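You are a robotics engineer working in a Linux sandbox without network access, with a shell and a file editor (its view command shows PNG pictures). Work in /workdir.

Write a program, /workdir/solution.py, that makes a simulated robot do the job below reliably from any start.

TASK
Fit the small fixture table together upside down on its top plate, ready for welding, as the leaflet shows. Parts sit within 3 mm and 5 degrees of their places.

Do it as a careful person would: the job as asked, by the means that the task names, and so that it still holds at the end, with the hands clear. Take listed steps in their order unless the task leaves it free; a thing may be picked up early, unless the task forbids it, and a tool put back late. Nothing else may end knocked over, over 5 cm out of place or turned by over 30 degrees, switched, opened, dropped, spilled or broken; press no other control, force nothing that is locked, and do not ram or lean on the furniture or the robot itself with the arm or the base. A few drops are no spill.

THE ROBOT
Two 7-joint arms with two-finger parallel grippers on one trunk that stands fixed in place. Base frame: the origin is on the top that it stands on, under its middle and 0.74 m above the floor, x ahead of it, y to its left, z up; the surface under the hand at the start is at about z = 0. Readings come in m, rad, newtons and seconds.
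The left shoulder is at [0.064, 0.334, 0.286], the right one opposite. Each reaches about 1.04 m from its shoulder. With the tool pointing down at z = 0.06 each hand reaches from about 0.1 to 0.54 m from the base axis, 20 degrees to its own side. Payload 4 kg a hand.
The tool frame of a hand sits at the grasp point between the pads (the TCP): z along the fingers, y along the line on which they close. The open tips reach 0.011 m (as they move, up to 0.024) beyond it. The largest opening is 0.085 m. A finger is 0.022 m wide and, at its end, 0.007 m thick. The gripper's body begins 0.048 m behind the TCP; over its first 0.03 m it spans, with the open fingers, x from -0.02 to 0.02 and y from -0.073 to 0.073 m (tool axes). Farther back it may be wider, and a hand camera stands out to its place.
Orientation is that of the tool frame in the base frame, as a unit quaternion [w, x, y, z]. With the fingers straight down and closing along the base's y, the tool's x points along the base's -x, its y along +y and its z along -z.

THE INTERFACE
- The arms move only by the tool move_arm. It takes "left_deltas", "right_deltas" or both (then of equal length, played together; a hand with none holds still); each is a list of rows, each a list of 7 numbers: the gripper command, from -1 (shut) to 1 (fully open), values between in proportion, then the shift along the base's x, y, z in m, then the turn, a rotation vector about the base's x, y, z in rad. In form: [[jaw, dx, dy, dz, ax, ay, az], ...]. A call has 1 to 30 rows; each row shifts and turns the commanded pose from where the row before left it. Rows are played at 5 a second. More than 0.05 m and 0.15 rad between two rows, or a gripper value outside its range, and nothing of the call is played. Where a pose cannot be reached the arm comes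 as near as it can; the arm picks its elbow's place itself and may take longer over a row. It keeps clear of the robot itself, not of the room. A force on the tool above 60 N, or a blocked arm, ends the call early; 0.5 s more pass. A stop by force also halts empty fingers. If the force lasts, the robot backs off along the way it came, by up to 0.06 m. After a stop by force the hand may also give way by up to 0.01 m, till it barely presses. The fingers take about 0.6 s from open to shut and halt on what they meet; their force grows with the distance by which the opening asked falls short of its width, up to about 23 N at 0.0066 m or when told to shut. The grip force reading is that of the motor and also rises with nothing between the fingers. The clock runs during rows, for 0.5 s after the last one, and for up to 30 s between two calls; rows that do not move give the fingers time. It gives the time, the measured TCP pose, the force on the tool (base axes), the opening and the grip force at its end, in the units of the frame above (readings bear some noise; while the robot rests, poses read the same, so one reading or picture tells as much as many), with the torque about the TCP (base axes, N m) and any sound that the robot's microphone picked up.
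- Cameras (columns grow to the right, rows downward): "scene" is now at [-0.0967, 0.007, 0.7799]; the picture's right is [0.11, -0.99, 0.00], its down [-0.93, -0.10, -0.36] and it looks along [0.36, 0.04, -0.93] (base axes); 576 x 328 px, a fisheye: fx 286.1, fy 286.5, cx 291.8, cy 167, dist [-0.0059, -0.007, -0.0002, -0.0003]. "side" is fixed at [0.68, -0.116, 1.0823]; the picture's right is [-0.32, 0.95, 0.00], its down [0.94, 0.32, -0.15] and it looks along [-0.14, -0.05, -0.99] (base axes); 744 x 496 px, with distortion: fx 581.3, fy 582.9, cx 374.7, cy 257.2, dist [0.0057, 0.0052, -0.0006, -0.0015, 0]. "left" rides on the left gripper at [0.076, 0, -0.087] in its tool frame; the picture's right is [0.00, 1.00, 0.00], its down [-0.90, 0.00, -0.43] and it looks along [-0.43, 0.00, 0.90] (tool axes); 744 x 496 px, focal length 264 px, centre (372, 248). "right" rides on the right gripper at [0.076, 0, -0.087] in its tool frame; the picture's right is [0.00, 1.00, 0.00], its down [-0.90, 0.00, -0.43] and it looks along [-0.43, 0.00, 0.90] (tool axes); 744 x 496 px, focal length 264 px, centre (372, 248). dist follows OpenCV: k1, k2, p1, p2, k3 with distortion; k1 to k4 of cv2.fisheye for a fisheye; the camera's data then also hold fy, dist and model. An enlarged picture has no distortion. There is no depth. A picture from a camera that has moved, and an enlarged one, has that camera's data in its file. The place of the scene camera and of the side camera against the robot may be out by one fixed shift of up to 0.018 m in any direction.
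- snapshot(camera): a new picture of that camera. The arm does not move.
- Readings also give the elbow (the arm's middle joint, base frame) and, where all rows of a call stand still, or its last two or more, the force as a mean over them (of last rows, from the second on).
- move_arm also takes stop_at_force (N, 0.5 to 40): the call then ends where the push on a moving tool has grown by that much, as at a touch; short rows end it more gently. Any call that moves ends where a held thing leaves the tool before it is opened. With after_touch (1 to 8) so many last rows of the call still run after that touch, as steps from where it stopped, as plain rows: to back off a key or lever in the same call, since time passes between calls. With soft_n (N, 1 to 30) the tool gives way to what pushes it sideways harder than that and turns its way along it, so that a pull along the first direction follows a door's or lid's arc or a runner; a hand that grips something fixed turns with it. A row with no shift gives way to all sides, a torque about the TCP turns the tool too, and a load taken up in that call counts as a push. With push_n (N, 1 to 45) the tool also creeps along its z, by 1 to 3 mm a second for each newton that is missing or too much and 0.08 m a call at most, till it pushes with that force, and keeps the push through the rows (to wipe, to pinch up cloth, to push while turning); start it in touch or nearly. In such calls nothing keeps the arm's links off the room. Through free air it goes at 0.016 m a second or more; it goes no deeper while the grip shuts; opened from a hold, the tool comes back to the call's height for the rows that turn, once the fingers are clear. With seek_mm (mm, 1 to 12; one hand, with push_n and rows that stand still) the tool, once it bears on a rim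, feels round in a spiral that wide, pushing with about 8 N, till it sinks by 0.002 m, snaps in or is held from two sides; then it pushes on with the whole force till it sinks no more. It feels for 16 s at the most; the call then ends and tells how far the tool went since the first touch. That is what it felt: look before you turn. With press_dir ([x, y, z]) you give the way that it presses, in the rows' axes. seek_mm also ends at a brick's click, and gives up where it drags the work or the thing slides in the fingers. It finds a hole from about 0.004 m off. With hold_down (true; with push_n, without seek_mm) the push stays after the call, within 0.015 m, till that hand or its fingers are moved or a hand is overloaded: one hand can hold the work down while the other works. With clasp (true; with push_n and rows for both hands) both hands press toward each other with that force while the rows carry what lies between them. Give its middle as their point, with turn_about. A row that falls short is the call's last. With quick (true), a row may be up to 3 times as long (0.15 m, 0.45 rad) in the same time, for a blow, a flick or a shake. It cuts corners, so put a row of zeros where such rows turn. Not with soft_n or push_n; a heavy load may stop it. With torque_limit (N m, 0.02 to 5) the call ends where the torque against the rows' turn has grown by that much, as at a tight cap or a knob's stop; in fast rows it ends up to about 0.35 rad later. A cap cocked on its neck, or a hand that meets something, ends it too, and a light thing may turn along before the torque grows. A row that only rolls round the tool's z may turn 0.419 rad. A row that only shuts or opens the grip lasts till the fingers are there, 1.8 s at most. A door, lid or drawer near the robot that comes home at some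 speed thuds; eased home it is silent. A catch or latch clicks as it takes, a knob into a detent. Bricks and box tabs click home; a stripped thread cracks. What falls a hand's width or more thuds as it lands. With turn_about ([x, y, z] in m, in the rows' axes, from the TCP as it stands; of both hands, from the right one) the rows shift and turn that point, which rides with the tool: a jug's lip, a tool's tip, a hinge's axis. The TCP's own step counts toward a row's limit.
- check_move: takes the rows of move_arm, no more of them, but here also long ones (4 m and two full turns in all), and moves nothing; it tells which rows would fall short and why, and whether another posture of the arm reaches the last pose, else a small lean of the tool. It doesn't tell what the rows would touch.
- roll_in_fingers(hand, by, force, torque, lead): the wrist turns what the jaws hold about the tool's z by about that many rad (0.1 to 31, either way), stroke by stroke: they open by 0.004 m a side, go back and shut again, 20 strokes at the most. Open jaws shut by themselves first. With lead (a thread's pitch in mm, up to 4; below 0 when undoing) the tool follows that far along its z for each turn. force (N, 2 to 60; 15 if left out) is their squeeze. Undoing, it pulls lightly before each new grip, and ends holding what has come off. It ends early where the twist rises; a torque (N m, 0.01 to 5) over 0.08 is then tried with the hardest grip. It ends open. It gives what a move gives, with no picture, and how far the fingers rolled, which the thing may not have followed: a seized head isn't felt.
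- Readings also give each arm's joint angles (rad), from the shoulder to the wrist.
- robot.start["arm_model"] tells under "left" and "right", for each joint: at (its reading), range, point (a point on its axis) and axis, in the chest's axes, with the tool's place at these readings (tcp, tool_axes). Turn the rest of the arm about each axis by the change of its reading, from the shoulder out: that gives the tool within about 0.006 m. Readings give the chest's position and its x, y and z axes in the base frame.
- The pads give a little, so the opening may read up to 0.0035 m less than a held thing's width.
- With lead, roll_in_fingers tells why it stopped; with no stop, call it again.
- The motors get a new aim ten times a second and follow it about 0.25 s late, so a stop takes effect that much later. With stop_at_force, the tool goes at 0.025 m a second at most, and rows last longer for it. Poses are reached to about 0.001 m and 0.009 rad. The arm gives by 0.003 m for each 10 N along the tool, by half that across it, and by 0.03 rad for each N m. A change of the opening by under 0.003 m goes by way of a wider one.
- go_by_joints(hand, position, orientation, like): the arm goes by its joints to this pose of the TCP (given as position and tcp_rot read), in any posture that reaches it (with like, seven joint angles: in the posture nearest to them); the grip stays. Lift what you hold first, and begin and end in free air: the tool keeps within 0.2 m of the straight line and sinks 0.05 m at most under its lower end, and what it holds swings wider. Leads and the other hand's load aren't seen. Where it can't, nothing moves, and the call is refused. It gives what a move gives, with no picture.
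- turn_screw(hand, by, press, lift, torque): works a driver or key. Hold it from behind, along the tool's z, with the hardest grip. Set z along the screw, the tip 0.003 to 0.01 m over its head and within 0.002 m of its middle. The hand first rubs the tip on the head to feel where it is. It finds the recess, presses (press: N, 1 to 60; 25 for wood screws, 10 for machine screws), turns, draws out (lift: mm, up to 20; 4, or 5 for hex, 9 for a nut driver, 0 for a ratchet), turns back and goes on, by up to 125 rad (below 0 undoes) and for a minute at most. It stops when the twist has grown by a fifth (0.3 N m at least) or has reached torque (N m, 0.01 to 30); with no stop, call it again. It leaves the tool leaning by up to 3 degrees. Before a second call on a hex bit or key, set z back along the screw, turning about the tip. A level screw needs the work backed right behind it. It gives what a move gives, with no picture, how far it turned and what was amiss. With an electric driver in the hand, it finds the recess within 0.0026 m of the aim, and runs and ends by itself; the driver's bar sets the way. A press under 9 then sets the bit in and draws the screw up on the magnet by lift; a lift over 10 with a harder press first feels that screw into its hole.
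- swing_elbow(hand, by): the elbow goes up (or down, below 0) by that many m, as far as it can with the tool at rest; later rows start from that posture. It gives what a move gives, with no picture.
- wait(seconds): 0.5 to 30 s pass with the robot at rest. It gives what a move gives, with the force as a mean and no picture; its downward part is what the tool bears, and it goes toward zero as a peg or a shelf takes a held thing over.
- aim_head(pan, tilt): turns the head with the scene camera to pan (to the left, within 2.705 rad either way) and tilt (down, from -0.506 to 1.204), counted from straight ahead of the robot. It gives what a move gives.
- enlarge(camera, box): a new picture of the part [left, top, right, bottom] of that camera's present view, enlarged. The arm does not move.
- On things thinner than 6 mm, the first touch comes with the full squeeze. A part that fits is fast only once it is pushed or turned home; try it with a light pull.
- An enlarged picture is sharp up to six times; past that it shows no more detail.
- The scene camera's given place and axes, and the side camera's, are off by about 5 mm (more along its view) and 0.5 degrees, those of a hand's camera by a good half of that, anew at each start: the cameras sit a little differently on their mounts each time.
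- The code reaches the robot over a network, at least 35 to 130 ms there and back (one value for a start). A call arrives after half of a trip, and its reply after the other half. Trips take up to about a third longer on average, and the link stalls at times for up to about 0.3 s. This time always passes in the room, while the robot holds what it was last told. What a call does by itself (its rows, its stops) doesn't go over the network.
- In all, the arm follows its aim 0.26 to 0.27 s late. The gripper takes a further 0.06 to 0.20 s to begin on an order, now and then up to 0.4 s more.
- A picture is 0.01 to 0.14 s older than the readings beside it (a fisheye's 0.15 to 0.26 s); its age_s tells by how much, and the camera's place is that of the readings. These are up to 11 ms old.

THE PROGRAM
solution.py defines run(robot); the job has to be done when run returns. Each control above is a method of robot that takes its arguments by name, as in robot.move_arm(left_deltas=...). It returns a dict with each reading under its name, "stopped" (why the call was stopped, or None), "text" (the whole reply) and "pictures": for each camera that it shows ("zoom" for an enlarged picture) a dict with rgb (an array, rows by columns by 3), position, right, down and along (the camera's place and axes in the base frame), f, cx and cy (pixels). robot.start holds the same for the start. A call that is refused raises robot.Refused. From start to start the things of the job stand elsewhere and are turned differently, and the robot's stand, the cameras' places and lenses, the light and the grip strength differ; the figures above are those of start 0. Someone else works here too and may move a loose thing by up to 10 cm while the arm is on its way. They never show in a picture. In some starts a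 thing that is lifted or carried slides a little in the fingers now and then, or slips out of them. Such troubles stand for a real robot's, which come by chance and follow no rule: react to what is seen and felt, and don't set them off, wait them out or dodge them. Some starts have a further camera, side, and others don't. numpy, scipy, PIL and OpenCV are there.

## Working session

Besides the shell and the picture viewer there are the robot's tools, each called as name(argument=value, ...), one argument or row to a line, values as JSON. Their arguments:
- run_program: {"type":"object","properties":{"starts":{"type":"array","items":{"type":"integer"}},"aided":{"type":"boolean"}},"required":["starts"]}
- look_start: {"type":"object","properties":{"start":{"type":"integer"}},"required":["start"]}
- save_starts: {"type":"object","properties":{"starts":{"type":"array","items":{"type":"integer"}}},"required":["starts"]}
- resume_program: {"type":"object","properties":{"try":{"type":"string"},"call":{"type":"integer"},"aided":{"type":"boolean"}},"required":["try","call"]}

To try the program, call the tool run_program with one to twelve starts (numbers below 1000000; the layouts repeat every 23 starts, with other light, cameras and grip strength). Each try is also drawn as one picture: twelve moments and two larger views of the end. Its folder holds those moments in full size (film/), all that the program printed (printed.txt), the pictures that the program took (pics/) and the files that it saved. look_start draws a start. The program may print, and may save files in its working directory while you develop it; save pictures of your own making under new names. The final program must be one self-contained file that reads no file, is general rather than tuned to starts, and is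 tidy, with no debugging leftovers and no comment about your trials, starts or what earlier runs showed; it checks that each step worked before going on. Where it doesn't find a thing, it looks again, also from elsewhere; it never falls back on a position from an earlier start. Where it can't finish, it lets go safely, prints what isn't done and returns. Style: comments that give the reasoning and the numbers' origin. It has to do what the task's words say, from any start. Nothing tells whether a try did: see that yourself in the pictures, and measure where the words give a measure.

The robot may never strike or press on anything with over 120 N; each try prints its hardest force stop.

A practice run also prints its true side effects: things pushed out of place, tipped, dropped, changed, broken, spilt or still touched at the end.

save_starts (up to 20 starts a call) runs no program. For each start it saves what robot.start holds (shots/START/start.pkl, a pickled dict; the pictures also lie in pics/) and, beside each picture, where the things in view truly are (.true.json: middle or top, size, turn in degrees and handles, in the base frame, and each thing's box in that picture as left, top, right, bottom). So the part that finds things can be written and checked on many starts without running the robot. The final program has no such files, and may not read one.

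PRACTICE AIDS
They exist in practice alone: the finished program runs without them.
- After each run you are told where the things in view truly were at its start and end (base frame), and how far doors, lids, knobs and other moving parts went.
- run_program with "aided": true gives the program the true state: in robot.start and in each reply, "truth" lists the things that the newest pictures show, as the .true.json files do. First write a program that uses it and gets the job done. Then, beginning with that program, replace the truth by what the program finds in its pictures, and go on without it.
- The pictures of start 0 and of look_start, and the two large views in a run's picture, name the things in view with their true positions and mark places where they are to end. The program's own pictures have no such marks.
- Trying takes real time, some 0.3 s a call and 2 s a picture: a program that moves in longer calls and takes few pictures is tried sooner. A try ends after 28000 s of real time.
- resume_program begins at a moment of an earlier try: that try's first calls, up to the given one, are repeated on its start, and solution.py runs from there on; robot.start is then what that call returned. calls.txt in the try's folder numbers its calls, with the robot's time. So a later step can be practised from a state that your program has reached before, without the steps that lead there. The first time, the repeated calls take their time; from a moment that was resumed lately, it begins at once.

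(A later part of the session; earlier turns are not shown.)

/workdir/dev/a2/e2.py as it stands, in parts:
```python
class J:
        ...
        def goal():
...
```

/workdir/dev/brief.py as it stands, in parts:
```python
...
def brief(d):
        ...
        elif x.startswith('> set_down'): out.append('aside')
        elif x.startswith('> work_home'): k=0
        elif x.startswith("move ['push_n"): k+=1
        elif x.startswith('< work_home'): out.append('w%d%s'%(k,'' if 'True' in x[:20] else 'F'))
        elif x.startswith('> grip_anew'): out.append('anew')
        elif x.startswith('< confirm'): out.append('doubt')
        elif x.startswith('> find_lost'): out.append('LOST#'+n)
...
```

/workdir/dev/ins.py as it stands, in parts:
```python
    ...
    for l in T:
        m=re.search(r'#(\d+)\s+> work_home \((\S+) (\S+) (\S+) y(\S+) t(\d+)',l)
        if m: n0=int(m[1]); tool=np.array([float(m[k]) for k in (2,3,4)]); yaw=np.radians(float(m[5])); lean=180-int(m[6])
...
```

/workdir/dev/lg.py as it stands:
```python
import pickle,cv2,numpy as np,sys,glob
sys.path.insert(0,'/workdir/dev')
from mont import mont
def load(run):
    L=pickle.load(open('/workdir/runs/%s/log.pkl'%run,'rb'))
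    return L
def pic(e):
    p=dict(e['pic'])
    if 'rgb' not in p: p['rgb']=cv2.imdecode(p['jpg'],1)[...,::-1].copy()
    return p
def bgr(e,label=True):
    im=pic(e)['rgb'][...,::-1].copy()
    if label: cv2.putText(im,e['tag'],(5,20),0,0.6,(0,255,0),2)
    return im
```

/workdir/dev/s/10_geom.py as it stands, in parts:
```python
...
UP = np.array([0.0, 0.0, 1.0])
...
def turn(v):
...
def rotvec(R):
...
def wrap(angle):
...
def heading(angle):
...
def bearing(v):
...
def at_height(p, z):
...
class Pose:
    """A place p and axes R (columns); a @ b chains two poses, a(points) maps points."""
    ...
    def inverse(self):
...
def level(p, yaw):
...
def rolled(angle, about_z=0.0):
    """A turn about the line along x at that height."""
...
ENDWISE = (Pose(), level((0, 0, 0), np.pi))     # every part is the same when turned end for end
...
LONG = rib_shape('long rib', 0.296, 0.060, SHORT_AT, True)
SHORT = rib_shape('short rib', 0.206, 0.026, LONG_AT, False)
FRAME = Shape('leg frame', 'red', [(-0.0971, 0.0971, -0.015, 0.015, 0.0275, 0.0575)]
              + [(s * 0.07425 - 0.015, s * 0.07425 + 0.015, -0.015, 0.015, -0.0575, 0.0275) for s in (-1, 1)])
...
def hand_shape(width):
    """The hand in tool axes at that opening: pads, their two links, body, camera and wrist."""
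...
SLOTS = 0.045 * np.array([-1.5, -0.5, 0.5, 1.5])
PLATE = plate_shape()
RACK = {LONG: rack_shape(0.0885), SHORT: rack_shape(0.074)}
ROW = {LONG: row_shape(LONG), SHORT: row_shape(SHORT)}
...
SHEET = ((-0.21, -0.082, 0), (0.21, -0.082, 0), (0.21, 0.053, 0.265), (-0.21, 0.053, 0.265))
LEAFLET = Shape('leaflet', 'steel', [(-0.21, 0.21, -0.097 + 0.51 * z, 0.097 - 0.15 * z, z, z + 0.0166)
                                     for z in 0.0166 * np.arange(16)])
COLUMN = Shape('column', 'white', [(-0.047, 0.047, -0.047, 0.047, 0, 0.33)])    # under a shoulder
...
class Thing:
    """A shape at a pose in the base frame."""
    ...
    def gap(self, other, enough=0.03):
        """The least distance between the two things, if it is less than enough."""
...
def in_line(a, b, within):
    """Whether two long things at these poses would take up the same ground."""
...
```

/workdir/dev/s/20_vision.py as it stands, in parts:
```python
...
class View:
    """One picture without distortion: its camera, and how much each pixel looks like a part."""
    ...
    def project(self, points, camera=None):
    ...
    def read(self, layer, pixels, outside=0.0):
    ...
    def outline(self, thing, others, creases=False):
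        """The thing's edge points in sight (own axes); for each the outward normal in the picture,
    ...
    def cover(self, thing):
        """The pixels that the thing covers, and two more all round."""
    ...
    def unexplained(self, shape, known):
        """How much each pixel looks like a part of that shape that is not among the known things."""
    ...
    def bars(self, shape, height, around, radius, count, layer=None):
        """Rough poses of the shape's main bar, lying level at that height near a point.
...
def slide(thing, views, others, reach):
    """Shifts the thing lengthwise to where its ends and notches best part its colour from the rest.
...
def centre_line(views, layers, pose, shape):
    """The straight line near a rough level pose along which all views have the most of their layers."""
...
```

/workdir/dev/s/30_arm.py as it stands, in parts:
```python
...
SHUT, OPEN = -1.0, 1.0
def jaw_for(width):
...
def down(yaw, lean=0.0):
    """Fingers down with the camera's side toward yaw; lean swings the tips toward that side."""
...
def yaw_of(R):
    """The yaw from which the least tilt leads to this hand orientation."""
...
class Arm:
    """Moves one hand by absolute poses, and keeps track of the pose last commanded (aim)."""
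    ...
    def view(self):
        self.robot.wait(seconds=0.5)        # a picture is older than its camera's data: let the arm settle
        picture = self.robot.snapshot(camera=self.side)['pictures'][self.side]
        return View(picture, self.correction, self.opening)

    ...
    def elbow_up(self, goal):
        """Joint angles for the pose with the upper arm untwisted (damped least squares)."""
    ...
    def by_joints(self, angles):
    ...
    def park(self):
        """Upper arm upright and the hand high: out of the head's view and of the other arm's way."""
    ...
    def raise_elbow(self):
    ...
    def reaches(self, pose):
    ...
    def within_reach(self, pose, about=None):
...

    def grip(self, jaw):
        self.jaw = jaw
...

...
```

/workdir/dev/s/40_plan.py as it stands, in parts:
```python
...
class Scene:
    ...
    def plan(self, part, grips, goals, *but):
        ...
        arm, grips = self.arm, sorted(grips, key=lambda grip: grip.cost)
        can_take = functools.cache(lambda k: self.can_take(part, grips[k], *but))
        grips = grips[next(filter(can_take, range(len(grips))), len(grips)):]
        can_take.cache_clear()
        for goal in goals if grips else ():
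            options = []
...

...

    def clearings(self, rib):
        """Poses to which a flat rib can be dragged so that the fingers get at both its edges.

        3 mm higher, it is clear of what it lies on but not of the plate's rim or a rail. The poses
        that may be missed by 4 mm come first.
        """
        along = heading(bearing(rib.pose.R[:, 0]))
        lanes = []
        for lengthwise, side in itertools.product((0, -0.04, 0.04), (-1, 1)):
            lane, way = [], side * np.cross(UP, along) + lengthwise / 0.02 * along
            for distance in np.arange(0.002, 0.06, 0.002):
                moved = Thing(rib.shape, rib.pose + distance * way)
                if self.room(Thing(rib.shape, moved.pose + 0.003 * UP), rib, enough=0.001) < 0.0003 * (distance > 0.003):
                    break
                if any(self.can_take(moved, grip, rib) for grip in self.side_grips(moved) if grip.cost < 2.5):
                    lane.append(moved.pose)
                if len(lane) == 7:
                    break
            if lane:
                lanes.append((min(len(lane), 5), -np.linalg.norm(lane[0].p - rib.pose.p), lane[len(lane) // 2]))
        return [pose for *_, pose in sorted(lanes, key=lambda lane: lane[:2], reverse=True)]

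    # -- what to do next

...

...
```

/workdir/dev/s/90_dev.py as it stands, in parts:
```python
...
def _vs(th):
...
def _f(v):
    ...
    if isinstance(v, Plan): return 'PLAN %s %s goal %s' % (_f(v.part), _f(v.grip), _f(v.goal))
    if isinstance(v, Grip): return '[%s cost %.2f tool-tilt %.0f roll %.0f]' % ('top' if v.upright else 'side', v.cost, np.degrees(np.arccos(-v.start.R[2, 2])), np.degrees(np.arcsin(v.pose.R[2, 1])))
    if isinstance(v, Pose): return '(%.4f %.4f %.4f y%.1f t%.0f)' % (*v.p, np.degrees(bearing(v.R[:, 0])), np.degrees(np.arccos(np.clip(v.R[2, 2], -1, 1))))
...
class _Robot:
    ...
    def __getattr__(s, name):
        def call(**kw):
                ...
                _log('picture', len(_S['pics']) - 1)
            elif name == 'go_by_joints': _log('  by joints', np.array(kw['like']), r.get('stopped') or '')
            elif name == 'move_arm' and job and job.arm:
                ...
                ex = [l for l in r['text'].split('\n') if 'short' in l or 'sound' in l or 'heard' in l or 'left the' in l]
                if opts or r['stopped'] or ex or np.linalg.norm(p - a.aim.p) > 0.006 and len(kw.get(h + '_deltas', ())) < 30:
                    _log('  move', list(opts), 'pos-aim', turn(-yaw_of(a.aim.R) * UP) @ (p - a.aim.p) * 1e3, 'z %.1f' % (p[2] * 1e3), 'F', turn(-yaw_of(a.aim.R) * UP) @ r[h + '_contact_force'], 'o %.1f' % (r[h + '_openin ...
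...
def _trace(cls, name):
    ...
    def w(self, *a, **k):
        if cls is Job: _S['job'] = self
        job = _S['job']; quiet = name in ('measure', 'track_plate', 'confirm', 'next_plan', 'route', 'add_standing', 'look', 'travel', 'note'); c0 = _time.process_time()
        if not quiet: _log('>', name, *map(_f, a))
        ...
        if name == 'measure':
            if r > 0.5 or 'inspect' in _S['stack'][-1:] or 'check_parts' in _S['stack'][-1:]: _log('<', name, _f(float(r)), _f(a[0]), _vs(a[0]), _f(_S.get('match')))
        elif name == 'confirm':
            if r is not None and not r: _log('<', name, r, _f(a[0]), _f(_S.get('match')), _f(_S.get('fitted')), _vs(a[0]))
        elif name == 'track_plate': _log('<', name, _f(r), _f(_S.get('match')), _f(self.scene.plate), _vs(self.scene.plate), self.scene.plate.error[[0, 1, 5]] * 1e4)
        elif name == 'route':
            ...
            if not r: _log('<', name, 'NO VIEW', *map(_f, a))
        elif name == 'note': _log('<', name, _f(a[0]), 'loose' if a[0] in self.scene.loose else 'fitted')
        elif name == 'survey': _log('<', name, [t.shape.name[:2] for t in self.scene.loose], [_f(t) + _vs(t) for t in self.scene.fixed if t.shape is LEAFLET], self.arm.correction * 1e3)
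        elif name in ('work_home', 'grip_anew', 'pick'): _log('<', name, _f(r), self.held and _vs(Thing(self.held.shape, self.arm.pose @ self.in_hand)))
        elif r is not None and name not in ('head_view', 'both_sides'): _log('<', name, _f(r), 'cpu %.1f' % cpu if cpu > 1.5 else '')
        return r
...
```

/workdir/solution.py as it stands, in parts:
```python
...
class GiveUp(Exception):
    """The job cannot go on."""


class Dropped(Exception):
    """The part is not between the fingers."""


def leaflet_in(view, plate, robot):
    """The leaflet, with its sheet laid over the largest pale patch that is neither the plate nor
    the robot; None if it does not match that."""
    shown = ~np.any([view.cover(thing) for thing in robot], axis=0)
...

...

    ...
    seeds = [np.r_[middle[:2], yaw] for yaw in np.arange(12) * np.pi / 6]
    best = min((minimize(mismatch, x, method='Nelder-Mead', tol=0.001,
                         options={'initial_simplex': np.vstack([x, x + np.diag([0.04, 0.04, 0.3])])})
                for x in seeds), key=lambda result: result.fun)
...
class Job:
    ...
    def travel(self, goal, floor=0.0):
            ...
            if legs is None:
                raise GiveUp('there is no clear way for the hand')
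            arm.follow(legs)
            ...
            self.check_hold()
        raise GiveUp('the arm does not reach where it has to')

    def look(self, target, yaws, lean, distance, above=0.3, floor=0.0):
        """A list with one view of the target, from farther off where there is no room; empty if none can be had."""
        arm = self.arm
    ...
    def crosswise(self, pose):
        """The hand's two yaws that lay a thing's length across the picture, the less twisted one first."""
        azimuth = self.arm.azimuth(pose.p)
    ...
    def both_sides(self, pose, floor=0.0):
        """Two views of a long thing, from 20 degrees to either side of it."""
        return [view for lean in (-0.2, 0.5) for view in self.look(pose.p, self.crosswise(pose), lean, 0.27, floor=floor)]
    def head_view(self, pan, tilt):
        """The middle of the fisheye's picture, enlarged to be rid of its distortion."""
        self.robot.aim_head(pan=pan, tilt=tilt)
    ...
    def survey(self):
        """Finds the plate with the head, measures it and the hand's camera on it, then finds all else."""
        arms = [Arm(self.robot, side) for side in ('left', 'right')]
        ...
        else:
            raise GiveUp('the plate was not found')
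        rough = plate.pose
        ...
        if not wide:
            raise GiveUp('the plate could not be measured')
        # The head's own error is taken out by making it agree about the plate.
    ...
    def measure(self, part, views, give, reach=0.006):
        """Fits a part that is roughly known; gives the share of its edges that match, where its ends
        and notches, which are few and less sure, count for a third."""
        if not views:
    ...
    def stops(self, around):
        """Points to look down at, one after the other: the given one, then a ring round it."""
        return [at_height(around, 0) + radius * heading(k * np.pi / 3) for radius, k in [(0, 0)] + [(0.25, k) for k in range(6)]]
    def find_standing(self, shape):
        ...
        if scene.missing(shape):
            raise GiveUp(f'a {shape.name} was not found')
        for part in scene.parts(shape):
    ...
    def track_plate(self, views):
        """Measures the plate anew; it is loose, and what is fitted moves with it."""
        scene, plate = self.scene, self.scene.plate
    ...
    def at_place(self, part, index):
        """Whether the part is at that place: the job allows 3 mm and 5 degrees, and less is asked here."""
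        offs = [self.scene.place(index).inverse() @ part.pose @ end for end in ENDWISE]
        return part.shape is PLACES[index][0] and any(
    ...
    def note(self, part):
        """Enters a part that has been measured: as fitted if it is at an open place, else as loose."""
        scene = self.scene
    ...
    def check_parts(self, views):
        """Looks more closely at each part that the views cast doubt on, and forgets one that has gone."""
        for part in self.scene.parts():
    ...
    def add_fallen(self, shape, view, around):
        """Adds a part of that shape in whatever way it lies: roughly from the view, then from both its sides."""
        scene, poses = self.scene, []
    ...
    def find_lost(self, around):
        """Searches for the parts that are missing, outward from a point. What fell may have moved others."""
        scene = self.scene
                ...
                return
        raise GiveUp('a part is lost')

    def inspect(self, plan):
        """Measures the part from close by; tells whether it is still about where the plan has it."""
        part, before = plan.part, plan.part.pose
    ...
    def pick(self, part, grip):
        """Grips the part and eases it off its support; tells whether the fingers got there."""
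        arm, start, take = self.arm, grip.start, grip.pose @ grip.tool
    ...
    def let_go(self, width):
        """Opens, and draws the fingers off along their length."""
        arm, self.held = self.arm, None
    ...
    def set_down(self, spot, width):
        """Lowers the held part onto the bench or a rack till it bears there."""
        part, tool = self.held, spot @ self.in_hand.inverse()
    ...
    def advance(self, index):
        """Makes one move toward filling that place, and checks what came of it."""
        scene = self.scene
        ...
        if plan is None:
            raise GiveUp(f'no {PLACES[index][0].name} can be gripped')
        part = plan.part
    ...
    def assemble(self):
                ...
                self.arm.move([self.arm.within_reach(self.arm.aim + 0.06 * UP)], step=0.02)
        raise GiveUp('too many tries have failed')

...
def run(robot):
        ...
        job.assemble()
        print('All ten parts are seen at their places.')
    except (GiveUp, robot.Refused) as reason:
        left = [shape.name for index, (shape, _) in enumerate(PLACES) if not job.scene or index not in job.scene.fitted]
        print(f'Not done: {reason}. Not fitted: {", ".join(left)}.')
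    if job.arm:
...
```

```bash
cd /workdir; python - <<'E'
def sub(path,old,new,count=1):
    s=open(path).read(); assert s.count(old)>=1,(path,old); open(path,'w').write(s.replace(old,new,count))
p='/workdir/dev/s/40_plan.py'
sub(p,'''        can_take = functools.cache(lambda k: self.can_take(part, grips[k], *but))
        grips = grips[next(filter(can_take, range(len(grips))), len(grips)):]
        can_take.cache_clear()
''','''        grips = list(itertools.dropwhile(lambda grip: not self.can_take(part, grip, *but), grips))
        can_take = functools.cache(lambda k: self.can_take(part, grips[k], *but))
''')
a=open(p).read(); i=a.index("    def clearings("); j=a.index("    # -- what to do next")
a=a[:i]+'''    def clearings(self, rib):
        """Poses to which a flat rib can be dragged so that the fingers get at both its edges.

        3 mm higher, it is clear of what it lies on but not of the plate's rim or a rail. Along each
        straight way the middle of the first good stretch is taken; long stretches come first.
        """
        along, found = heading(bearing(rib.pose.R[:, 0])), []
        for side, slant in itertools.product((-1, 1), (0, -2, 2)):
            stretch = []
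            for distance in np.arange(0.004, 0.06, 0.002):
                moved = Thing(rib.shape, rib.pose + distance * (side * np.cross(UP, along) + slant * along))
                if len(stretch) == 7 or self.room(Thing(rib.shape, moved.pose + 0.003 * UP), rib, enough=0.001) < 3e-4:
                    break
                if any(self.can_take(moved, grip, rib) for grip in self.side_grips(moved) if grip.cost < 2.5):
                    stretch.append(moved.pose)
            if stretch:
                found.append(stretch)
        found.sort(key=lambda stretch: (-min(len(stretch), 5), np.linalg.norm(stretch[0].p - rib.pose.p)))
        return [stretch[len(stretch) // 2] for stretch in found]

'''+a[j:]
open(p,'w').write(a)
E
cat > dev/s/50_job.py <<'E'
# ---------------------------------------------------------------- the job

ENTRY = {LONG: 0.004, SHORT: 0.036, FRAME: 0.036}       # how far above its seat a part first meets others
LOOSE = {LONG: 0.008, SHORT: 0.008, FRAME: 0.035}       # opening that only keeps it from toppling
# Where a part can rest level, in the axes of its place: a long rib with half of each tab past its slot,
# the others on top of the ribs.
REST = {LONG: (0.012, 0), SHORT: (0.01, 0.01), FRAME: (0.01, 0.01)}

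# How far a pose may be off in a fit (shifts, then turns, in the thing's own axes).
ON_BENCH = (0.02, 0.02, 1e-4, 1e-4, 1e-4, 0.1)
UPRIGHT = (0.01, 0.01, 3e-4, 0.003, 0.002, 0.05)
RACKED = (0.01, 0.01, 3e-4, 0.05, 0.002, 0.05)
SEATED = (0.002, 0.002, 0.004, 0.03, 0.03, 0.01)
ANYHOW = (0.01, 0.01, 0.01, 0.3, 0.1, 0.1)
GOOD = 0.6          # share of a thing's edges that must match; shadows and faint edges take up to a third

# Views of the plate that tell its pose and the hand camera's mount apart: opposite yaws show the mount's
# shift, two heights its tilt, and the two from over the plate's ends its roll. For each: the target
# along the plate, the share of a half turn, and the lean, distance and above of Arm.facing.
CALIBRATION = ((0, 0, 0.35, 0.42, 0), (-0.18, 0, 0.15, 0.4, 0.3), (0.18, 0, 0.15, 0.4, 0.3), (0, 1, 0.35, 0.42, 0),
               (0, 0.8, 0.2, 0.24, 0), (0, 0.4, 0.1, 0.2, 0), (0, 0, 0.2, 0.24, 0))
HIGH = 0.29         # a TCP at this height is clear of all on the bench, known or not


class GiveUp(Exception):
    """The job cannot go on."""


class Dropped(Exception):
    """The part is not between the fingers."""


def leaflet_in(view, plate, robot):
    """The leaflet, with its sheet laid over the largest pale patch that is neither the plate nor
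    the robot; None if it does not match that."""
    shown = ~np.any([view.cover(thing) for thing in robot], axis=0)
    pale = np.uint8(shown & ~view.cover(plate) & (view.mask['steel'] > 0.5) & (view.rgb.min(2) > 120))
    for step in (cv2.MORPH_CLOSE, cv2.MORPH_OPEN):
        pale = cv2.morphologyEx(pale, step, np.ones((3, 3)))
    rims = cv2.findContours(pale, cv2.RETR_EXTERNAL, cv2.CHAIN_APPROX_NONE)[0]
    if not rims:
        return None

    def filled(points):
        return (cv2.fillPoly(np.zeros_like(pale), [np.int32(points)], 1) > 0) & shown

    def mismatch(x):
        model = filled(view.project(level((x[0], x[1], 0), x[2])(SHEET)))
        return -np.count_nonzero(model & patch) / np.count_nonzero(model | patch)

    rim = max(rims, key=cv2.contourArea)
    patch = filled(rim)
    ray = view.camera.R @ np.r_[(rim.mean((0, 1)) - view.centre) / view.f, 1]
    middle = view.camera.p + ray * (0.13 - view.camera.p[2]) / ray[2]
    seeds = [np.r_[middle[:2], yaw] for yaw in np.arange(12) * np.pi / 6]
    best = min((minimize(mismatch, x, method='Nelder-Mead', tol=0.001,
                         options={'initial_simplex': np.vstack([x, x + np.diag([0.04, 0.04, 0.3])])})
                for x in seeds), key=lambda result: result.fun)
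    return Thing(LEAFLET, level((*best.x[:2], 0), best.x[2])) if -best.fun > GOOD else None


def plate_in(view, around, radius, others, give=ON_BENCH):
    best, found = GOOD - 0.15, None
    for pose in view.bars(PLATE, 0.005, around, radius, 4):
        plate = Thing(PLATE, pose + -0.0025 * UP)
        match = fit(plate, [view], others, give, 0.01).overall
        if match > best:
            best, found = match, plate
    return found


def like(pose, other):
    """The pose, turned end for end if that brings it nearer to the other."""
    return pose @ ENDWISE[int(pose.R[:, 0] @ other.R[:, 0] < 0)]


class Job:
    def __init__(self, robot):
        self.robot, self.arm, self.scene = robot, None, None
        self.held = self.in_hand = None         # the part in the fingers; its pose in tool axes

    # -- going and looking

    def travel(self, goal, floor=0.0):
        arm = self.arm
        for _ in range(2):
            legs = self.scene.route(goal, self.held and Thing(self.held.shape, self.in_hand), floor)
            if legs is None:
                raise GiveUp('there is no clear way for the hand')
            arm.follow(legs)
            self.check_hold()
            if not arm.astray():
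                return
            # A joint is at its stop, or something was met: rise clear and take the usual posture.
            arm.own_up()
            arm.rise_to(HIGH + 0.04)
            arm.by_joints(arm.elbow_up(arm.within_reach(Pose(at_height(goal.p, HIGH + 0.04), goal.R))))
            self.check_hold()
        raise GiveUp('the arm does not reach where it has to')

    def look(self, target, yaws, lean, distance, above=0.3, floor=0.0):
        """A list with one view of the target, from farther off where there is no room; empty if none can be had."""
        arm = self.arm
        arm.jaw = OPEN      # open fingers leave the picture's middle free
        for farther, yaw in itertools.product(np.arange(0, 0.2, 0.03), yaws):
            pose = arm.facing(target, yaw, lean, distance + farther, above)
            if (arm.reaches(pose) and abs(arm.twist(pose)) < 2.6 and pose.p[2] > floor
                    and self.scene.room(Thing(hand_shape(0.085), pose)) > 0.02):
                self.travel(pose, floor)
                arm.raise_elbow()
                return [arm.view()]
        return []

    def crosswise(self, pose):
        """The hand's two yaws that lay a thing's length across the picture, the less twisted one first."""
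        azimuth = self.arm.azimuth(pose.p)
        twist = wrap(2 * (bearing(pose.R[:, 0]) + np.pi / 2 - azimuth)) / 2
        return azimuth + twist, azimuth + twist - np.copysign(np.pi, twist)

    def both_sides(self, pose, floor=0.0):
        """Two views of a long thing, from 20 degrees to either side of it."""
        yaws = self.crosswise(pose)
        return self.look(pose.p, yaws, -0.2, 0.27, floor=floor) + self.look(pose.p, yaws, 0.5, 0.27, floor=floor)

    def over_plate(self):
        """Two views straight down from points diagonally apart, which together show the height of every edge."""
        pose = self.scene.plate.pose
        targets = sorted(pose([(-0.06, -0.03, 0), (0.06, 0.03, 0)]), key=lambda p: np.linalg.norm(p - self.arm.aim.p))
        return [view for target in targets for view in self.look(target, self.crosswise(pose), 0.03, 0.3, 0.42)]

    def head_view(self, pan, tilt):
        """The middle of the fisheye's picture, enlarged to be rid of its distortion."""
        self.robot.aim_head(pan=pan, tilt=tilt)
        return View(self.robot.enlarge(camera='scene', box=[132, 7, 452, 327])['pictures']['zoom'])

    # -- finding things

    def survey(self):
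        """Finds the plate with the head, measures it and the hand's camera on it, then finds all else."""
        arms = [Arm(self.robot, side) for side in ('left', 'right')]
        for arm in arms:
            arm.rise_to(arm.pose.p[2] + 0.08)       # a move by joints may sink 0.05 m
            arm.park()
        for pan, tilt in ((0, 1.1), (0.5, 1.0), (-0.5, 1.0), (0, 0.8)):
            head = self.head_view(pan, tilt)
            plate = plate_in(head, 0.45 * heading(pan), 0.45, [], (0.02, 0.02, 0.02, 0.02, 0.02, 0.1))
            if plate:
                break
        else:
            raise GiveUp('the plate was not found')
        rough = plate.pose
        arm = self.arm = min(arms, key=lambda arm: np.linalg.norm(arm.shoulder - rough.p))
        scene = self.scene = Scene(arm, plate)
        arm.by_joints(arm.elbow_up(Pose(at_height(rough.p, HIGH + 0.04), down(arm.azimuth(rough.p), 0.3))))
        wide = self.calibrate() or self.calibrate()
        if not wide:
            raise GiveUp('the plate could not be measured')
        # The head's own error is taken out by making it agree about the plate.
        head.camera = plate.pose @ like(rough, plate.pose).inverse() @ head.camera
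        scene.ground = wide + [head]
        # When the head looked, the upper arms stood upright on their columns.
        robot = [Thing(part.shape, part.pose + z * UP) for part in scene.fixed for z in (0, COLUMN.high[2])]
        leaflet = leaflet_in(head, plate, robot)
        if leaflet:
            scene.fixed.append(leaflet)
            if leaflet.pose.inverse()(plate.pose.p)[1] < 0:     # the easel may well stand before a wall
                arm.fence = leaflet.pose @ Pose((0, LEAFLET.high[1], 0))
        for shape in (FRAME, LONG, SHORT):
            self.find_standing(shape, wide)

    def calibrate(self):
        """Measures the plate and the hand camera's mount. Gives the high views, which show the bench all round."""
        arm, plate, views = self.arm, self.scene.plate, []
        near, far = self.crosswise(plate.pose)
        for shift, share, lean, distance, above in CALIBRATION:
            first, yaw = not views, near + share * (far - near)
            views += self.look(plate.pose((shift, 0, 0)), [yaw], lean, distance, above, HIGH * (distance > 0.3))
            if first and views:
                found = plate_in(views[0], plate.pose.p, 0.15, []) or plate
                plate.pose = level(at_height(found.pose.p, PLATE.high[2]), bearing(found.pose.R[:, 0]))
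        if len(views) < 5:
            return None
        fit(plate, views, [], ON_BENCH, 0.01, calibrate=True)
        if min(fit(plate, views, [], ON_BENCH, 0.003, calibrate=True)) < GOOD + 0.1:
            return None
        error = views[0].given.inverse() @ views[0].camera
        arm.correction = np.r_[error.p, rotvec(error.R)]
        return [view for view in views if view.camera.p[2] > 0.3]

    def measure(self, part, views, give, reach=0.006):
        """Fits a part that is roughly known; gives the share of its edges that match, where its ends
        and notches, which are few and less sure, count for a third."""
        if not views:
            return 0
        others = self.scene.things(part)
        fit(part, views, others, give, reach)
        slide(part, views, others, 0.025)
        _, lengthwise, cross = fit(part, views, others, give, 0.003)
        return min((2 * lengthwise + cross) / 3, cross + 0.25)

    def add_standing(self, shape, view, around, radius, views):
        """Adds parts of that shape, as they are laid out: frames singly, ribs as a row in their rack.
        They are sought in the view, and measured in the views."""
        scene = self.scene
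        model, offsets, height = (FRAME, [0], 0.1) if shape is FRAME else (ROW[shape], SLOTS, 0.026)

        def free(thing):
            return all(thing.gap(other) > 0.003 for other in scene.things())

        for pose in view.bars(shape, height, around, radius, 12) if scene.missing(shape) else ():
            trials = [Thing(model, Pose(at_height(pose.p, STANDS[shape]), pose.R) @ Pose((0, -y, 0))) for y in offsets]
            matches = [free(trial) and self.measure(trial, views, UPRIGHT) for trial in trials]
            best = trials[np.argmax(matches)]
            if max(matches) > GOOD and free(best):
                scene.loose += [Thing(shape, best.pose @ Pose((0, y, 0))) for y in offsets]
                if shape is not FRAME:
                    scene.racks[shape] = Thing(RACK[shape], best.pose + -STANDS[shape] * UP)
                if not scene.missing(shape):
                    return

    def stops(self, around):
        """Points to look down at, one after the other: the given one, then a ring round it."""
        return [at_height(around, 0)] + [at_height(around, 0) + 0.25 * heading(k * np.pi / 3) for k in range(6)]

    def find_standing(self, shape, wide):
        """Finds all parts of that shape in the views at hand; failing that, in new ones from elsewhere."""
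        scene = self.scene
        for view in scene.ground:
            self.add_standing(shape, view, scene.plate.pose.p, 0.48, wide)
        for target in self.stops(scene.plate.pose.p):
            if scene.missing(shape):
                for view in self.look(target, [self.arm.azimuth(target)], 0.3, 0.42, floor=HIGH):
                    self.add_standing(shape, view, target, 0.3, [view])
        if scene.missing(shape):
            raise GiveUp(f'a {shape.name} was not found')

    def track_plate(self, views):
        """Measures the plate anew; it is loose, and what is fitted moves with it."""
        scene, plate = self.scene, self.scene.plate
        before, others = plate.pose, scene.things(plate)
        if self.held:
            others.append(Thing(self.held.shape, self.arm.pose @ self.in_hand))
        for again in (False, True) if views else ():
            found = plate_in(views[0], before.p, 0.15, others) if again else plate
            if found:
                plate.pose = like(found.pose, before)
                if fit(plate, views, others, ON_BENCH).overall > GOOD:
                    for index, part in scene.fitted.items():
                        part.pose = scene.place(index)
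                    return True
        plate.pose = before
        return False

    def at_place(self, part, index):
        """Whether the part is at that place: the job allows 3 mm and 5 degrees, and less is asked here.
        It cannot lie deeper than its seat, so such a reading counts less."""
        place = self.scene.place(index)
        off = place.inverse() @ like(part.pose, place)
        shift = np.linalg.norm([*off.p[:2], max(off.p[2], -off.p[2] / 3)])
        return part.shape is PLACES[index][0] and shift < 0.0025 and np.linalg.norm(rotvec(off.R)) < np.radians(4.5)

    def note(self, part):
        """Enters a part that has been measured: as fitted if it is at an open place, else as loose."""
        scene = self.scene
        scene.forget(part)
        for index in range(len(PLACES)):
            if index not in scene.fitted and self.at_place(part, index):
                scene.fitted[index], part.pose = part, scene.place(index)
                return
        scene.loose.append(part)

    def doubted(self, part, views):
        """Whether the views show enough of where the part is believed to be, and disagree with that."""
        others, trial = self.scene.things(part), Thing(part.shape, part.pose)
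        views = [view for view in views if len(view.outline(part, others)[0]) >= 40]
        if not views:
            return False
        for index, other in self.scene.fitted.items():
            if other is part:
                return fit(trial, views, others, SEATED, 0.003).overall < GOOD or not self.at_place(trial, index)
        match = fit(trial, views, others, ANYHOW, 0.003).overall
        return match < GOOD - 0.1 or np.linalg.norm(trial.pose.p - part.pose.p) > 0.015

    def check_parts(self, views):
        """Looks more closely at each part that the views cast doubt on, and forgets one that has gone."""
        scene = self.scene
        for part in scene.parts():
            if self.doubted(part, views):
                close = self.both_sides(part.pose, 0.15)
                if part not in scene.loose and close and not self.doubted(part, close):
                    continue
                if self.measure(part, close, ANYHOW) > GOOD:
                    self.note(part)
                else:
                    scene.forget(part)

    def rough_poses(self, shape, view, around):
        layer = view.unexplained(shape, self.scene.things())
        return [pose for height in ((0.025, 0.09) if shape is FRAME else (0.025,))
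                for pose in view.bars(shape, height, around, 0.3, 3, layer)]

    def lie_of(self, shape, pose, views):
        """The best match, and the part, for one that lies roughly along that pose in whatever roll."""
        line = centre_line(views, [view.unexplained(shape, self.scene.things()) for view in views], pose, shape)
        # The line runs along the middle of a face, or along the bright top edge of a part that is upright.
        trials = [Thing(shape, line @ rolled(k * np.pi / 9) @ Pose(-on_line * UP))
                  for on_line, most in ((MIDDLE[shape], 6), (shape.high[2], 2)) for k in range(-most, most + 1)]
        matches = [self.measure(trial, views, ANYHOW, 0.008) for trial in trials]
        return max(matches), trials[np.argmax(matches)]

    def add_fallen(self, shape, view, around):
        """Adds a part of that shape in whatever way it lies: roughly from the view, then from both its sides."""
        for pose in self.rough_poses(shape, view, around):
            match, part = self.lie_of(shape, pose, [view] + self.both_sides(pose, 0.15))
            if match > GOOD and not any(in_line(part.pose, other.pose, 0.003) for other in self.scene.parts(shape)):
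                self.note(part)
                return True
        return False

    def find_lost(self, around):
        """Searches for the parts that are missing, outward from a point. What fell may have moved others."""
        scene = self.scene
        for target in self.stops(around):
            yaws = self.crosswise(Pose(target, scene.plate.pose.R))
            views = self.look(target, yaws, 0.2, 0.38, floor=0.2)
            self.track_plate(views)
            for check in (True, False):
                for view, shape in itertools.product(views, (FRAME, SHORT, LONG)):
                    while scene.missing(shape) and self.add_fallen(shape, view, target):
                        pass
                if check:
                    self.check_parts(views)
            if len(scene.parts()) == len(PLACES):
                return
        raise GiveUp('a part is lost')

    def inspect(self, plan):
        """Measures the part from close by; tells whether it is still about where the plan has it."""
        part, before = plan.part, plan.part.pose
        if self.scene.stands(part):     # seen edge on, between the fingers
            yaw = bearing(plan.grip.pose.R[:, 0])
            views = self.look(part.pose((0, 0, part.shape.high[2])), (yaw, yaw + np.pi), 0.2, 0.27, 0)
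            if self.measure(part, views, UPRIGHT if part.shape is FRAME else RACKED) > GOOD:
                return np.linalg.norm(part.pose.p - before.p) < 0.01
            part.pose = before
        if self.measure(part, self.both_sides(before), ANYHOW) > GOOD:
            return np.linalg.norm(part.pose.p - before.p) < 0.01
        self.scene.forget(part)
        self.find_lost(before.p)
        return False

    # -- handling

    def check_hold(self):
        if self.held and self.arm.opening < self.held.shape.high[1]:        # half the part's thickness
            raise Dropped

    def pick(self, part, grip):
        """Grips the part and eases it off its support; tells whether the fingers got there."""
        arm, start, take = self.arm, grip.start, grip.pose @ grip.tool
        back = arm.within_reach(start @ Pose(-RUN_UP * UP))
        arm.jaw = jaw_for(grip.width)
        self.travel(back)
        if grip.kind == 'top' or part.shape is FRAME:
            blocked = arm.feel(start, 8)
        else:
            # The tips go down to what the rib lies on, then back by as much as they reach out in shutting.
            touched = arm.feel(start @ Pose(0.006 * UP), 4)
            depth = (start.inverse() @ arm.pose).p[2]
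            blocked = depth < -0.002
            start = take = start @ Pose((depth - 0.0013 * touched) * UP)
            arm.move([take])
        if blocked:
            arm.move([back], step=0.015)
            return False
        if np.linalg.norm(take.p - start.p) > 0.001:    # the hand rises with the edge that it lifts
            for share in np.linspace(0.25, 1, 4):
                arm.jaw = jaw_for(grip.width + share * (LOOSE[part.shape] - grip.width))
                arm.move([start + share * (take.p - start.p + 0.004 * UP)])
        arm.grip(SHUT)
        # The pads centre and square the part; only the errors in their plane stay in the grip.
        slip = (grip.pose @ grip.tool).inverse() @ arm.pose
        self.in_hand = (grip.tool @ Pose(slip.p * (1, 0, 1), turn(rotvec(slip.R) * (0, 1, 0)))).inverse()
        self.scene.forget(part)
        self.held = part
        self.check_hold()
        way = grip.pose.R[:, 2] if grip.pose.R[2, 2] > 0.97 else UP     # out of a slot in the part's own plane
        arm.move([arm.within_reach(arm.aim + 0.022 * way)], step=0.008)
        self.check_hold()
        return True

    def drag(self, rib, grip, goal):
        """Draws a flat rib to the goal under the fingertips. Pressed with 10 N, three times its
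        weight, they hold it better than the bench does."""
        arm = self.arm
        arm.jaw = jaw_for(grip.width)
        self.travel(arm.within_reach(grip.start + RUN_UP * UP))
        if arm.feel(grip.start + -0.01 * UP, 4):
            for point in (arm.pose.p, (goal @ grip.tool).p, (goal @ grip.tool).p):
                arm.rub(point, 10)
                arm.own_up()
            rib.pose = goal
        arm.rise_to(arm.aim.p[2] + RUN_UP)

    def let_go(self, width):
        """Opens, and draws the fingers off along their length."""
        arm, self.held = self.arm, None
        arm.grip(jaw_for(width))
        arm.move([arm.within_reach(arm.aim @ Pose(-RUN_UP * UP))], step=0.02)

    def set_down(self, spot, width):
        """Lowers the held part onto the bench or a rack till it bears there."""
        part, tool = self.held, spot @ self.in_hand.inverse()
        self.travel(tool + SLACK * UP)
        self.arm.feel(tool + -0.004 * UP)
        self.check_hold()
        self.let_go(width)
        part.pose = spot
        self.scene.loose.append(part)

    def put_back(self):
        """Lifts the held part clear and stands it where it can wait; failing that, lowers it where it is."""
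        arm, part = self.arm, self.held
        arm.rise_to(arm.aim.p[2] + max(ENTRY.values()) + SLACK)
        self.check_hold()
        part.pose = arm.aim @ self.in_hand
        grip = Grip('top', 0, part.pose, self.in_hand.inverse(), arm.aim, WIDE[part.shape])
        plan = self.scene.plan(part, [grip], self.scene.homes(part))
        if plan:
            self.set_down(plan.goal, grip.width)
        else:
            self.lower()

    def lower(self):
        self.arm.feel(Pose(at_height(self.arm.aim.p, 0.02), self.arm.aim.R))
        self.let_go(self.arm.opening + 0.012)

    def seat(self, place, sure):
        """Lowers the held part into its place on the plate; tells whether it went in.

        sure: whether the part is level and at a known height in the fingers.
        """
        arm, scene, shape = self.arm, self.scene, self.held.shape
        clear = max(ENTRY.values()) + SLACK + 0.01
        for offsets in ((0,), (0, -0.0025, 0.0025), (0, -0.005, 0.005, -0.0075, 0.0075)):
            for rise in (clear, clear + 0.06):
                self.travel(scene.plate.pose @ place @ self.in_hand.inverse() + rise * UP)
                if self.track_plate([arm.view()]):
                    break
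            tool = scene.plate.pose @ place @ self.in_hand.inverse()
            if not scene.hand_fits(LOOSE[shape], tool + ENTRY[shape] * UP):     # the plate has been moved
                return False
            if not sure:
                self.grip_anew(place)
                self.track_plate([arm.view()])
                tool = scene.plate.pose @ place @ self.in_hand.inverse()
            self.travel(tool + (ENTRY[shape] + SLACK + 0.003) * UP)
            arm.feel(tool + (ENTRY[shape] + 0.003) * UP)
            if any(self.work_in(tool + offset * heading(yaw_of(tool.R))) for offset in offsets):
                return True
            sure = False
        return False

    def work_in(self, tool):
        """Down to the first touch, then round and round under a light push till the part sinks.

        Slots and notches leave half a millimetre to either side, less than the hand can be sure of.
        After each round the middle moves to where the hand really was, which yields to whatever guides
        the part. Sideways the hand is the softer, so it goes farther that way; at 6 N of push the
        friction is well under the 10 N that would drag the plate.
        """
        arm, axes, middle = self.arm, turn(yaw_of(tool.R) * UP), tool.p

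        def home():
            self.check_hold()
            return arm.pose.p[2] < tool.p[2] + 0.0012       # a tab on the plate is 4 mm higher

        def sink():
            arm.feel(Pose(at_height(arm.aim.p, tool.p[2] - 0.003), tool.R))
            return home()

        self.check_hold()
        arm.own_up()
        arm.move([Pose(at_height(p, arm.aim.p[2] + 0.0015), tool.R) for p in (arm.aim.p, middle)], step=0.002)
        if sink():
            return True
        sizes = [1, 1.6]
        while sizes:
            size, top, reached = sizes.pop(0), arm.pose.p[2], []
            for step in ((0, 0.0017, 0), (-0.0012, 0, 0), (0, -0.0017, 0), (0.0012, 0, 0)):
                before = arm.pose.p[2]
                arm.rub(middle + size * axes @ step, 6)
                if home() or (arm.pose.p[2] < before - 0.0015 and sink()):
                    return True
                reached.append(arm.pose.p)
            middle = np.mean(reached, axis=0)
            if arm.pose.p[2] < top - 0.002:     # it has got past one edge and stands on the next
                sizes = [1, 1.6]
        return self.caught(middle, axes[:, 0])

    def caught(self, middle, along):
        """Whether the held part is in its slots though the hand is too high, as after a slide in the fingers.

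        Lifted by 1 mm, a part that stands on top moves lengthwise freely; one in its slots gives
        some 6 N for each mm past their play, either way.
        """
        arm, forces = self.arm, []
        arm.own_up()
        centre = Pose(at_height(middle, arm.aim.p[2] + 0.001), arm.aim.R)
        for shift in (-0.0016, 0.0016):
            arm.move([centre + shift * along] * 3)
            forces.append(arm.force @ along)
        arm.move([centre])
        arm.rub(middle, 10)
        self.check_hold()
        return forces[0] - forces[1] > 4

    def grip_anew(self, place):
        """Stands the part beside its place, where it rests level at a known height, and grips it afresh."""
        arm, shape = self.arm, self.held.shape
        inward = -np.sign((place.R.T @ place.p)[1])
        rest = self.scene.plate.pose @ place @ Pose((REST[shape][0], REST[shape][1] * inward, ENTRY[shape]))
        tool = self.in_hand.inverse()
        tool = rest @ Pose((*tool.p[:2], GRIP[shape][2]), tool.R)
        self.travel(tool + (SLACK + 0.012) * UP)
        arm.feel(tool + -0.004 * UP)
        self.check_hold()
        arm.grip(jaw_for(LOOSE[shape]))
        arm.move([tool], step=0.005)
        arm.grip(SHUT)
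        self.in_hand = Pose(at_height(tool.p, arm.pose.p[2]), tool.R).inverse() @ rest
        arm.rise_to(tool.p[2] + SLACK)
        self.check_hold()

    def advance(self, index):
        """Makes one move toward filling that place, and checks what came of it."""
        scene = self.scene
        plan = scene.next_plan(index)
        if plan is None:
            raise GiveUp(f'no {PLACES[index][0].name} can be gripped')
        part = plan.part
        to_plate = self.at_place(Thing(part.shape, plan.goal), index)
        if not self.inspect(plan):
            return
        plan = scene.plan(part, scene.grips(part, plan.grip.kind), [plan.goal])
        sure = part.shape is FRAME or scene.stands(part)
        if plan and plan.grip.kind == 'face':
            self.drag(part, plan.grip, plan.goal)
        elif plan and self.pick(part, plan.grip):
            if not to_plate:
                self.set_down(plan.goal, plan.grip.width)
            elif self.seat(scene.plate.pose.inverse() @ plan.goal, sure):
                self.let_go(WIDE[part.shape] - 0.005)
                scene.fitted[index], part.pose = part, scene.place(index)
                views = self.over_plate()
                self.track_plate(views)
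                self.check_parts(views)
            else:
                self.put_back()

    def assemble(self):
        scene, arm = self.scene, self.arm
        for _ in range(50):     # ten parts, and room for mishaps
            if len(scene.parts()) < len(PLACES):
                self.find_lost(arm.pose.p)
            if len(scene.fitted) == len(PLACES):
                return
            try:
                self.advance(min(set(range(len(PLACES))) - set(scene.fitted)))
            except Dropped:
                self.held = None
                arm.own_up()
                arm.rise_to(arm.aim.p[2] + 0.06)
        raise GiveUp('too many tries have failed')

    def withdraw(self):
        """Sets down what is still held, and takes the hand clear."""
        if self.held:
            self.lower()
        self.arm.rise_to(HIGH)


def run(robot):
    job = Job(robot)
    try:
        job.survey()
        job.assemble()
        print('All ten parts are seen at their places.')
    except (GiveUp, robot.Refused) as reason:
        fitted = job.scene.fitted if job.scene else {}
        left = [shape.name for index, (shape, _) in enumerate(PLACES) if index not in fitted]
        print(f'Not done: {reason}. Not fitted: {", ".join(left)}.')
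    if job.arm:
        job.withdraw()
E
python - <<'E'
def sub(path,old,new,count=1):
    s=open(path).read(); assert s.count(old)>=1,(path,old); open(path,'w').write(s.replace(old,new,count))
a='/workdir/dev/s/30_arm.py'
sub(a,'''    def grip(self, jaw):''','''    def rise_to(self, height):
        self.move([self.within_reach(Pose(at_height(self.aim.p, max(height, self.aim.p[2])), self.aim.R))], step=0.02)

    def grip(self, jaw):''')
d='/workdir/dev/s/90_dev.py'
sub(d,"('top' if v.upright else 'side', v.cost","(v.kind, v.cost")
sub(d,"'confirm', 'next_plan'","'doubted', 'rough_poses', 'lie_of', 'next_plan'")
sub(d,'''        elif name == 'confirm':
            if r is not None and not r:''','''        elif name == 'doubted':
            if r:''')
sub(d,", self.scene.plate.error[[0, 1, 5]] * 1e4)",")")
sub(d,"('work_home', 'grip_anew', 'pick')","('work_in', 'caught', 'grip_anew', 'pick')")
sub(d,"('head_view', 'both_sides')","('head_view', 'both_sides', 'over_plate')")
sub(d,"if r > 0.5 or 'inspect'","if r > (0.5 if 'lie_of' not in _S['stack'] else 2) or 'inspect'")
sub(d,"        elif name == 'note':","        elif name == 'lie_of': _log('<', name, _f(r), _vs(r[1]), 'cpu %.1f' % cpu)\n        elif name == 'note':")
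sub(d,"            elif name == 'go_by_joints'","            elif name == 'swing_elbow': _log('  elbow', kw['by'], r[kw['hand'] + '_elbow'], np.array(r[kw['hand'] + '_position']) * 1e3 - job.arm.aim.p * 1e3, r.get('stopped') or '')\n            elif name == 'go_by_joints'")
sub(d,"if opts or r['stopped'] or ex or","if opts or r['stopped'] or ex or 'caught' in _S['stack'] or")
b='/workdir/dev/brief.py'
sub(b,"'> work_home'","'> work_in'"); sub(b,"'< work_home'","'< work_in'"); sub(b,"'< confirm'","'< doubted'")
sub(b,"        elif x.startswith('> grip_anew')","        elif x.startswith('< caught True'): out.append('caught')\n        elif x.startswith('> drag'): out.append('DRAG#'+n)\n        elif x.startswith('> put_back'): out.append('PUTBACK#'+n)\n        elif x.startswith('> grip_anew')")
sub(b,"out = []" if False else "out=[]","out=[]; k=0")
sub('/workdir/dev/ins.py','work_home','work_in',5)
E
dev/build.sh dev && awk 'length>120 {print FILENAME": "FNR}' dev/s/[0-8]*.py; python dev/t_fallen.py '018_*' '019_*'
```

```text
018_start1 15 l [0.72, 0.155, 0.02] 90 rank 0 of 2 match 0.89 [-0.2 -0.   0.   0.2  0. ] cpu 7.7
018_start1 38 s [0.216, 0.134, 0.02] 90 rank 0 of 3 match 0.86 [-0.3  0.5 -0.2 -0.4 -0.2] cpu 5.7
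018_start10 10 l [0.45, 0.088, 0.025] 0 rank 0 of 1 match 0.91 [-0.1 -1.  -0.2 -0.1  0.2] cpu 8.2
018_start11 9 r [0.63, 0.211, 0.058] 0 rank 0 of 6 match 0.91 [-0.3  0.4 -0.7 -0.5  0.1] cpu 6.8
018_start11 23 l [0.806, 0.175, 0.02] 90 rank 0 of 3 match 0.93 [-0.2 -0.1 -0.4 -0.3 -0.4] cpu 7.0
018_start11 28 l [0.832, 0.178, 0.014] 90 rank 0 of 3 match 0.93 [-0.1  0.2 -0.6 -0.1 -0.9] cpu 7.4
018_start2 9 l [0.642, 0.173, 0.005] 99 rank 0 of 3 match 0.91 [ 1.1 -0.4  0.5  0.4  2.2] cpu 6.0
018_start2 13 l [0.732, 0.176, 0.034] 0 rank 0 of 3 match 0.74 [ 0.2  4.2 -0.2  0.4 12.6] cpu 7.0
018_start5 14 l [0.716, 0.176, 0.02] 90 rank 0 of 3 match 0.95 [ 0.3 -0.4 -0.   0.1 -0.4] cpu 7.2
018_start5 21 l [0.451, 0.18, 0.025] 0 rank 0 of 1 match 0.89 [ 0.2  0.1 -0.  -0.3  0.2] cpu 8.0
018_start6 23 l [0.45, 0.185, 0.02] 22 rank 0 of 3 match 0.94 [ 0.7 -0.8 -0.  -0.1 -0.2] cpu 6.6
018_start9 10 l [0.502, 0.133, 0.007] 90 rank 0 of 3 match 0.91 [-0.4  0.  -0.2  0.5  0.2] cpu 5.7
019_start0 25 l [0.348, -0.294, 0.025] 0 rank 0 of 2 match 0.82 [-0.2  0.4  0.1  0.2  1.4] cpu 7.3
```

```bash
cd /workdir; cat > dev/t_stand.py <<'E'
exec(open('/workdir/dev/tv.py').read())
import os
for d in sorted(sum((glob.glob('/workdir/runs/'+a) for a in sys.argv[1:]),[])):
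    run=os.path.basename(d); L=load(run)
    e=next(e for e in L if 'corr' in e and e['corr'].any())
    e=dict(e); e.setdefault('racks',{}); e.setdefault('fitted',{})
    job=job_of(run,e); sc=job.scene; sc.loose=[]; sc.racks={}; sc.fitted={}
    wide=[v for v in (view(x,e['corr']) for x in L if 'calibrate' in x['tag']) if v.camera.p[2]>0.3]; sc.ground=wide
    truth=[t for x in L[:8] for t in x['truth'] or []]
    job.look=lambda *a,**k:[]; M=[]; m0=job.measure
    def meas(*a,**k): r=m0(*a,**k); M.append(r); return r
    job.measure=meas; out=[]; c0=time.process_time()
    for sh in (FRAME,LONG,SHORT):
        M.clear()
        try: job.find_standing(sh,wide); err=np.abs([vs(p,truth) for p in sc.parts(sh)]).max(0)[[0,1,3]].round(1)
        except GiveUp: err='FAIL'
        out.append('%s %s %s'%(sh.name[:2],np.sort(M)[::-1][:3],err))
    print(run,len(wide),' | '.join(out),'cpu %.0f'%(time.process_time()-c0),flush=True)
E
python dev/t_stand.py '017_*' '018_*' '019_*'
```

```text
017_start3 4 le [0.94 0.93 0.32] [0.6 1.5 0.5] | lo [0.86 0.68 0.45] [1.1 0.1 0.1] | sh [0.8  0.62 0.61] [0.5 0.3 0. ] cpu 10
017_start7 3 le [0.88 0.82] [0.2 0.7 0.5] | lo [0.83 0.66 0.61] [1.3 0.3 0. ] | sh [0.75 0.6  0.55] [0.6 0.7 0. ] cpu 8
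018_start0 3 le [0.82 0.79] [0.6 1.2 0.3] | lo [0.85 0.7  0.63] [1.3 0.8 0. ] | sh [0.84 0.67 0.63] [1.3 0.6 0. ] cpu 7
018_start1 4 le [0.9  0.83] [0.5 0.5 0.4] | lo [0.86 0.68 0.46] [0.2 0.7 0. ] | sh [0.8  0.62 0.59] [0.4 0.7 0. ] cpu 10
018_start10 4 le [0.99 0.97 0.29] [0.4 1.  0.4] | lo [0.87 0.67 0.46] [0.7 0.5 0. ] | sh [0.82 0.63 0.62] [0.6 0.5 0. ] cpu 10
018_start11 4 le [0.96 0.85] [0.8 0.9 0.4] | lo [0.85 0.66 0.45] [0.  0.2 0. ] | sh [0.79 0.62 0.6 ] [0.3 0.1 0. ] cpu 10
018_start12 4 le [0.88 0.83 0.31] [1.  0.2 0.5] | lo [0.85 0.67 0.45] [0.4 1.4 0. ] | sh [0.72 0.56 0.54] [0.2 0.9 0. ] cpu 10
018_start2 4 le [0.89 0.87 0.48] [0.6 1.1 0.4] | lo [0.86 0.67 0.66] [0.7 0.6 0. ] | sh [0.76 0.58 0.41] [0.7 0.4 0. ] cpu 11
018_start22 4 le [0.89 0.88 0.3 ] [0.4 0.7 0.5] | lo [0.86 0.69 0.46] [0.2 0.8 0. ] | sh [0.67 0.53] [0.3 1.2 0. ] cpu 11
018_start4 4 le [0.87 0.79] [0.7 0.5 0.3] | lo [0.85 0.68 0.44] [0.3 0.9 0. ] | sh [0.77 0.6  0.58] [0.1 0.6 0. ] cpu 11
018_start5 4 le [0.88 0.84] [0.3 0.4 0.4] | lo [0.84 0.65 0.43] [0.1 0.2 0. ] | sh [0.72 0.55 0.4 ] [0.4 0.2 0. ] cpu 10
018_start6 4 le [0.91 0.87 0.29] [0.7 0.9 0.4] | lo [0.84 0.66 0.65] [0.9 1.2 0.1] | sh [0.8  0.62 0.62] [0.5 1.1 0. ] cpu 10
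018_start8 4 le [0.78 0.6  0.29] [0.2 0.4 0.5] | lo [0.87 0.67 0.66] [0.2 0.5 0.1] | sh [0.53 0.53 0.53] FAIL cpu 49
018_start9 4 le [0.94 0.87 0.31] [0.8 0.8 0.5] | lo [0.85 0.66 0.43] [0.4 0.8 0. ] | sh [0.8  0.62 0.6 ] [0.2 0.3 0. ] cpu 11
019_start0 3 le [0.86 0.77] [0.5 1.  0.3] | lo [0.86 0.7  0.63] [1.3 0.5 0. ] | sh [0.84 0.66 0.62] [1.1 0.7 0. ] cpu 7
019_start22 4 le [0.89 0.89 0.12] [0.4 0.8 0.6] | lo [0.86 0.68 0.45] [0.4 0.9 0. ] | sh [0.69 0.53] [0.1 1.2 0. ] cpu 10
```

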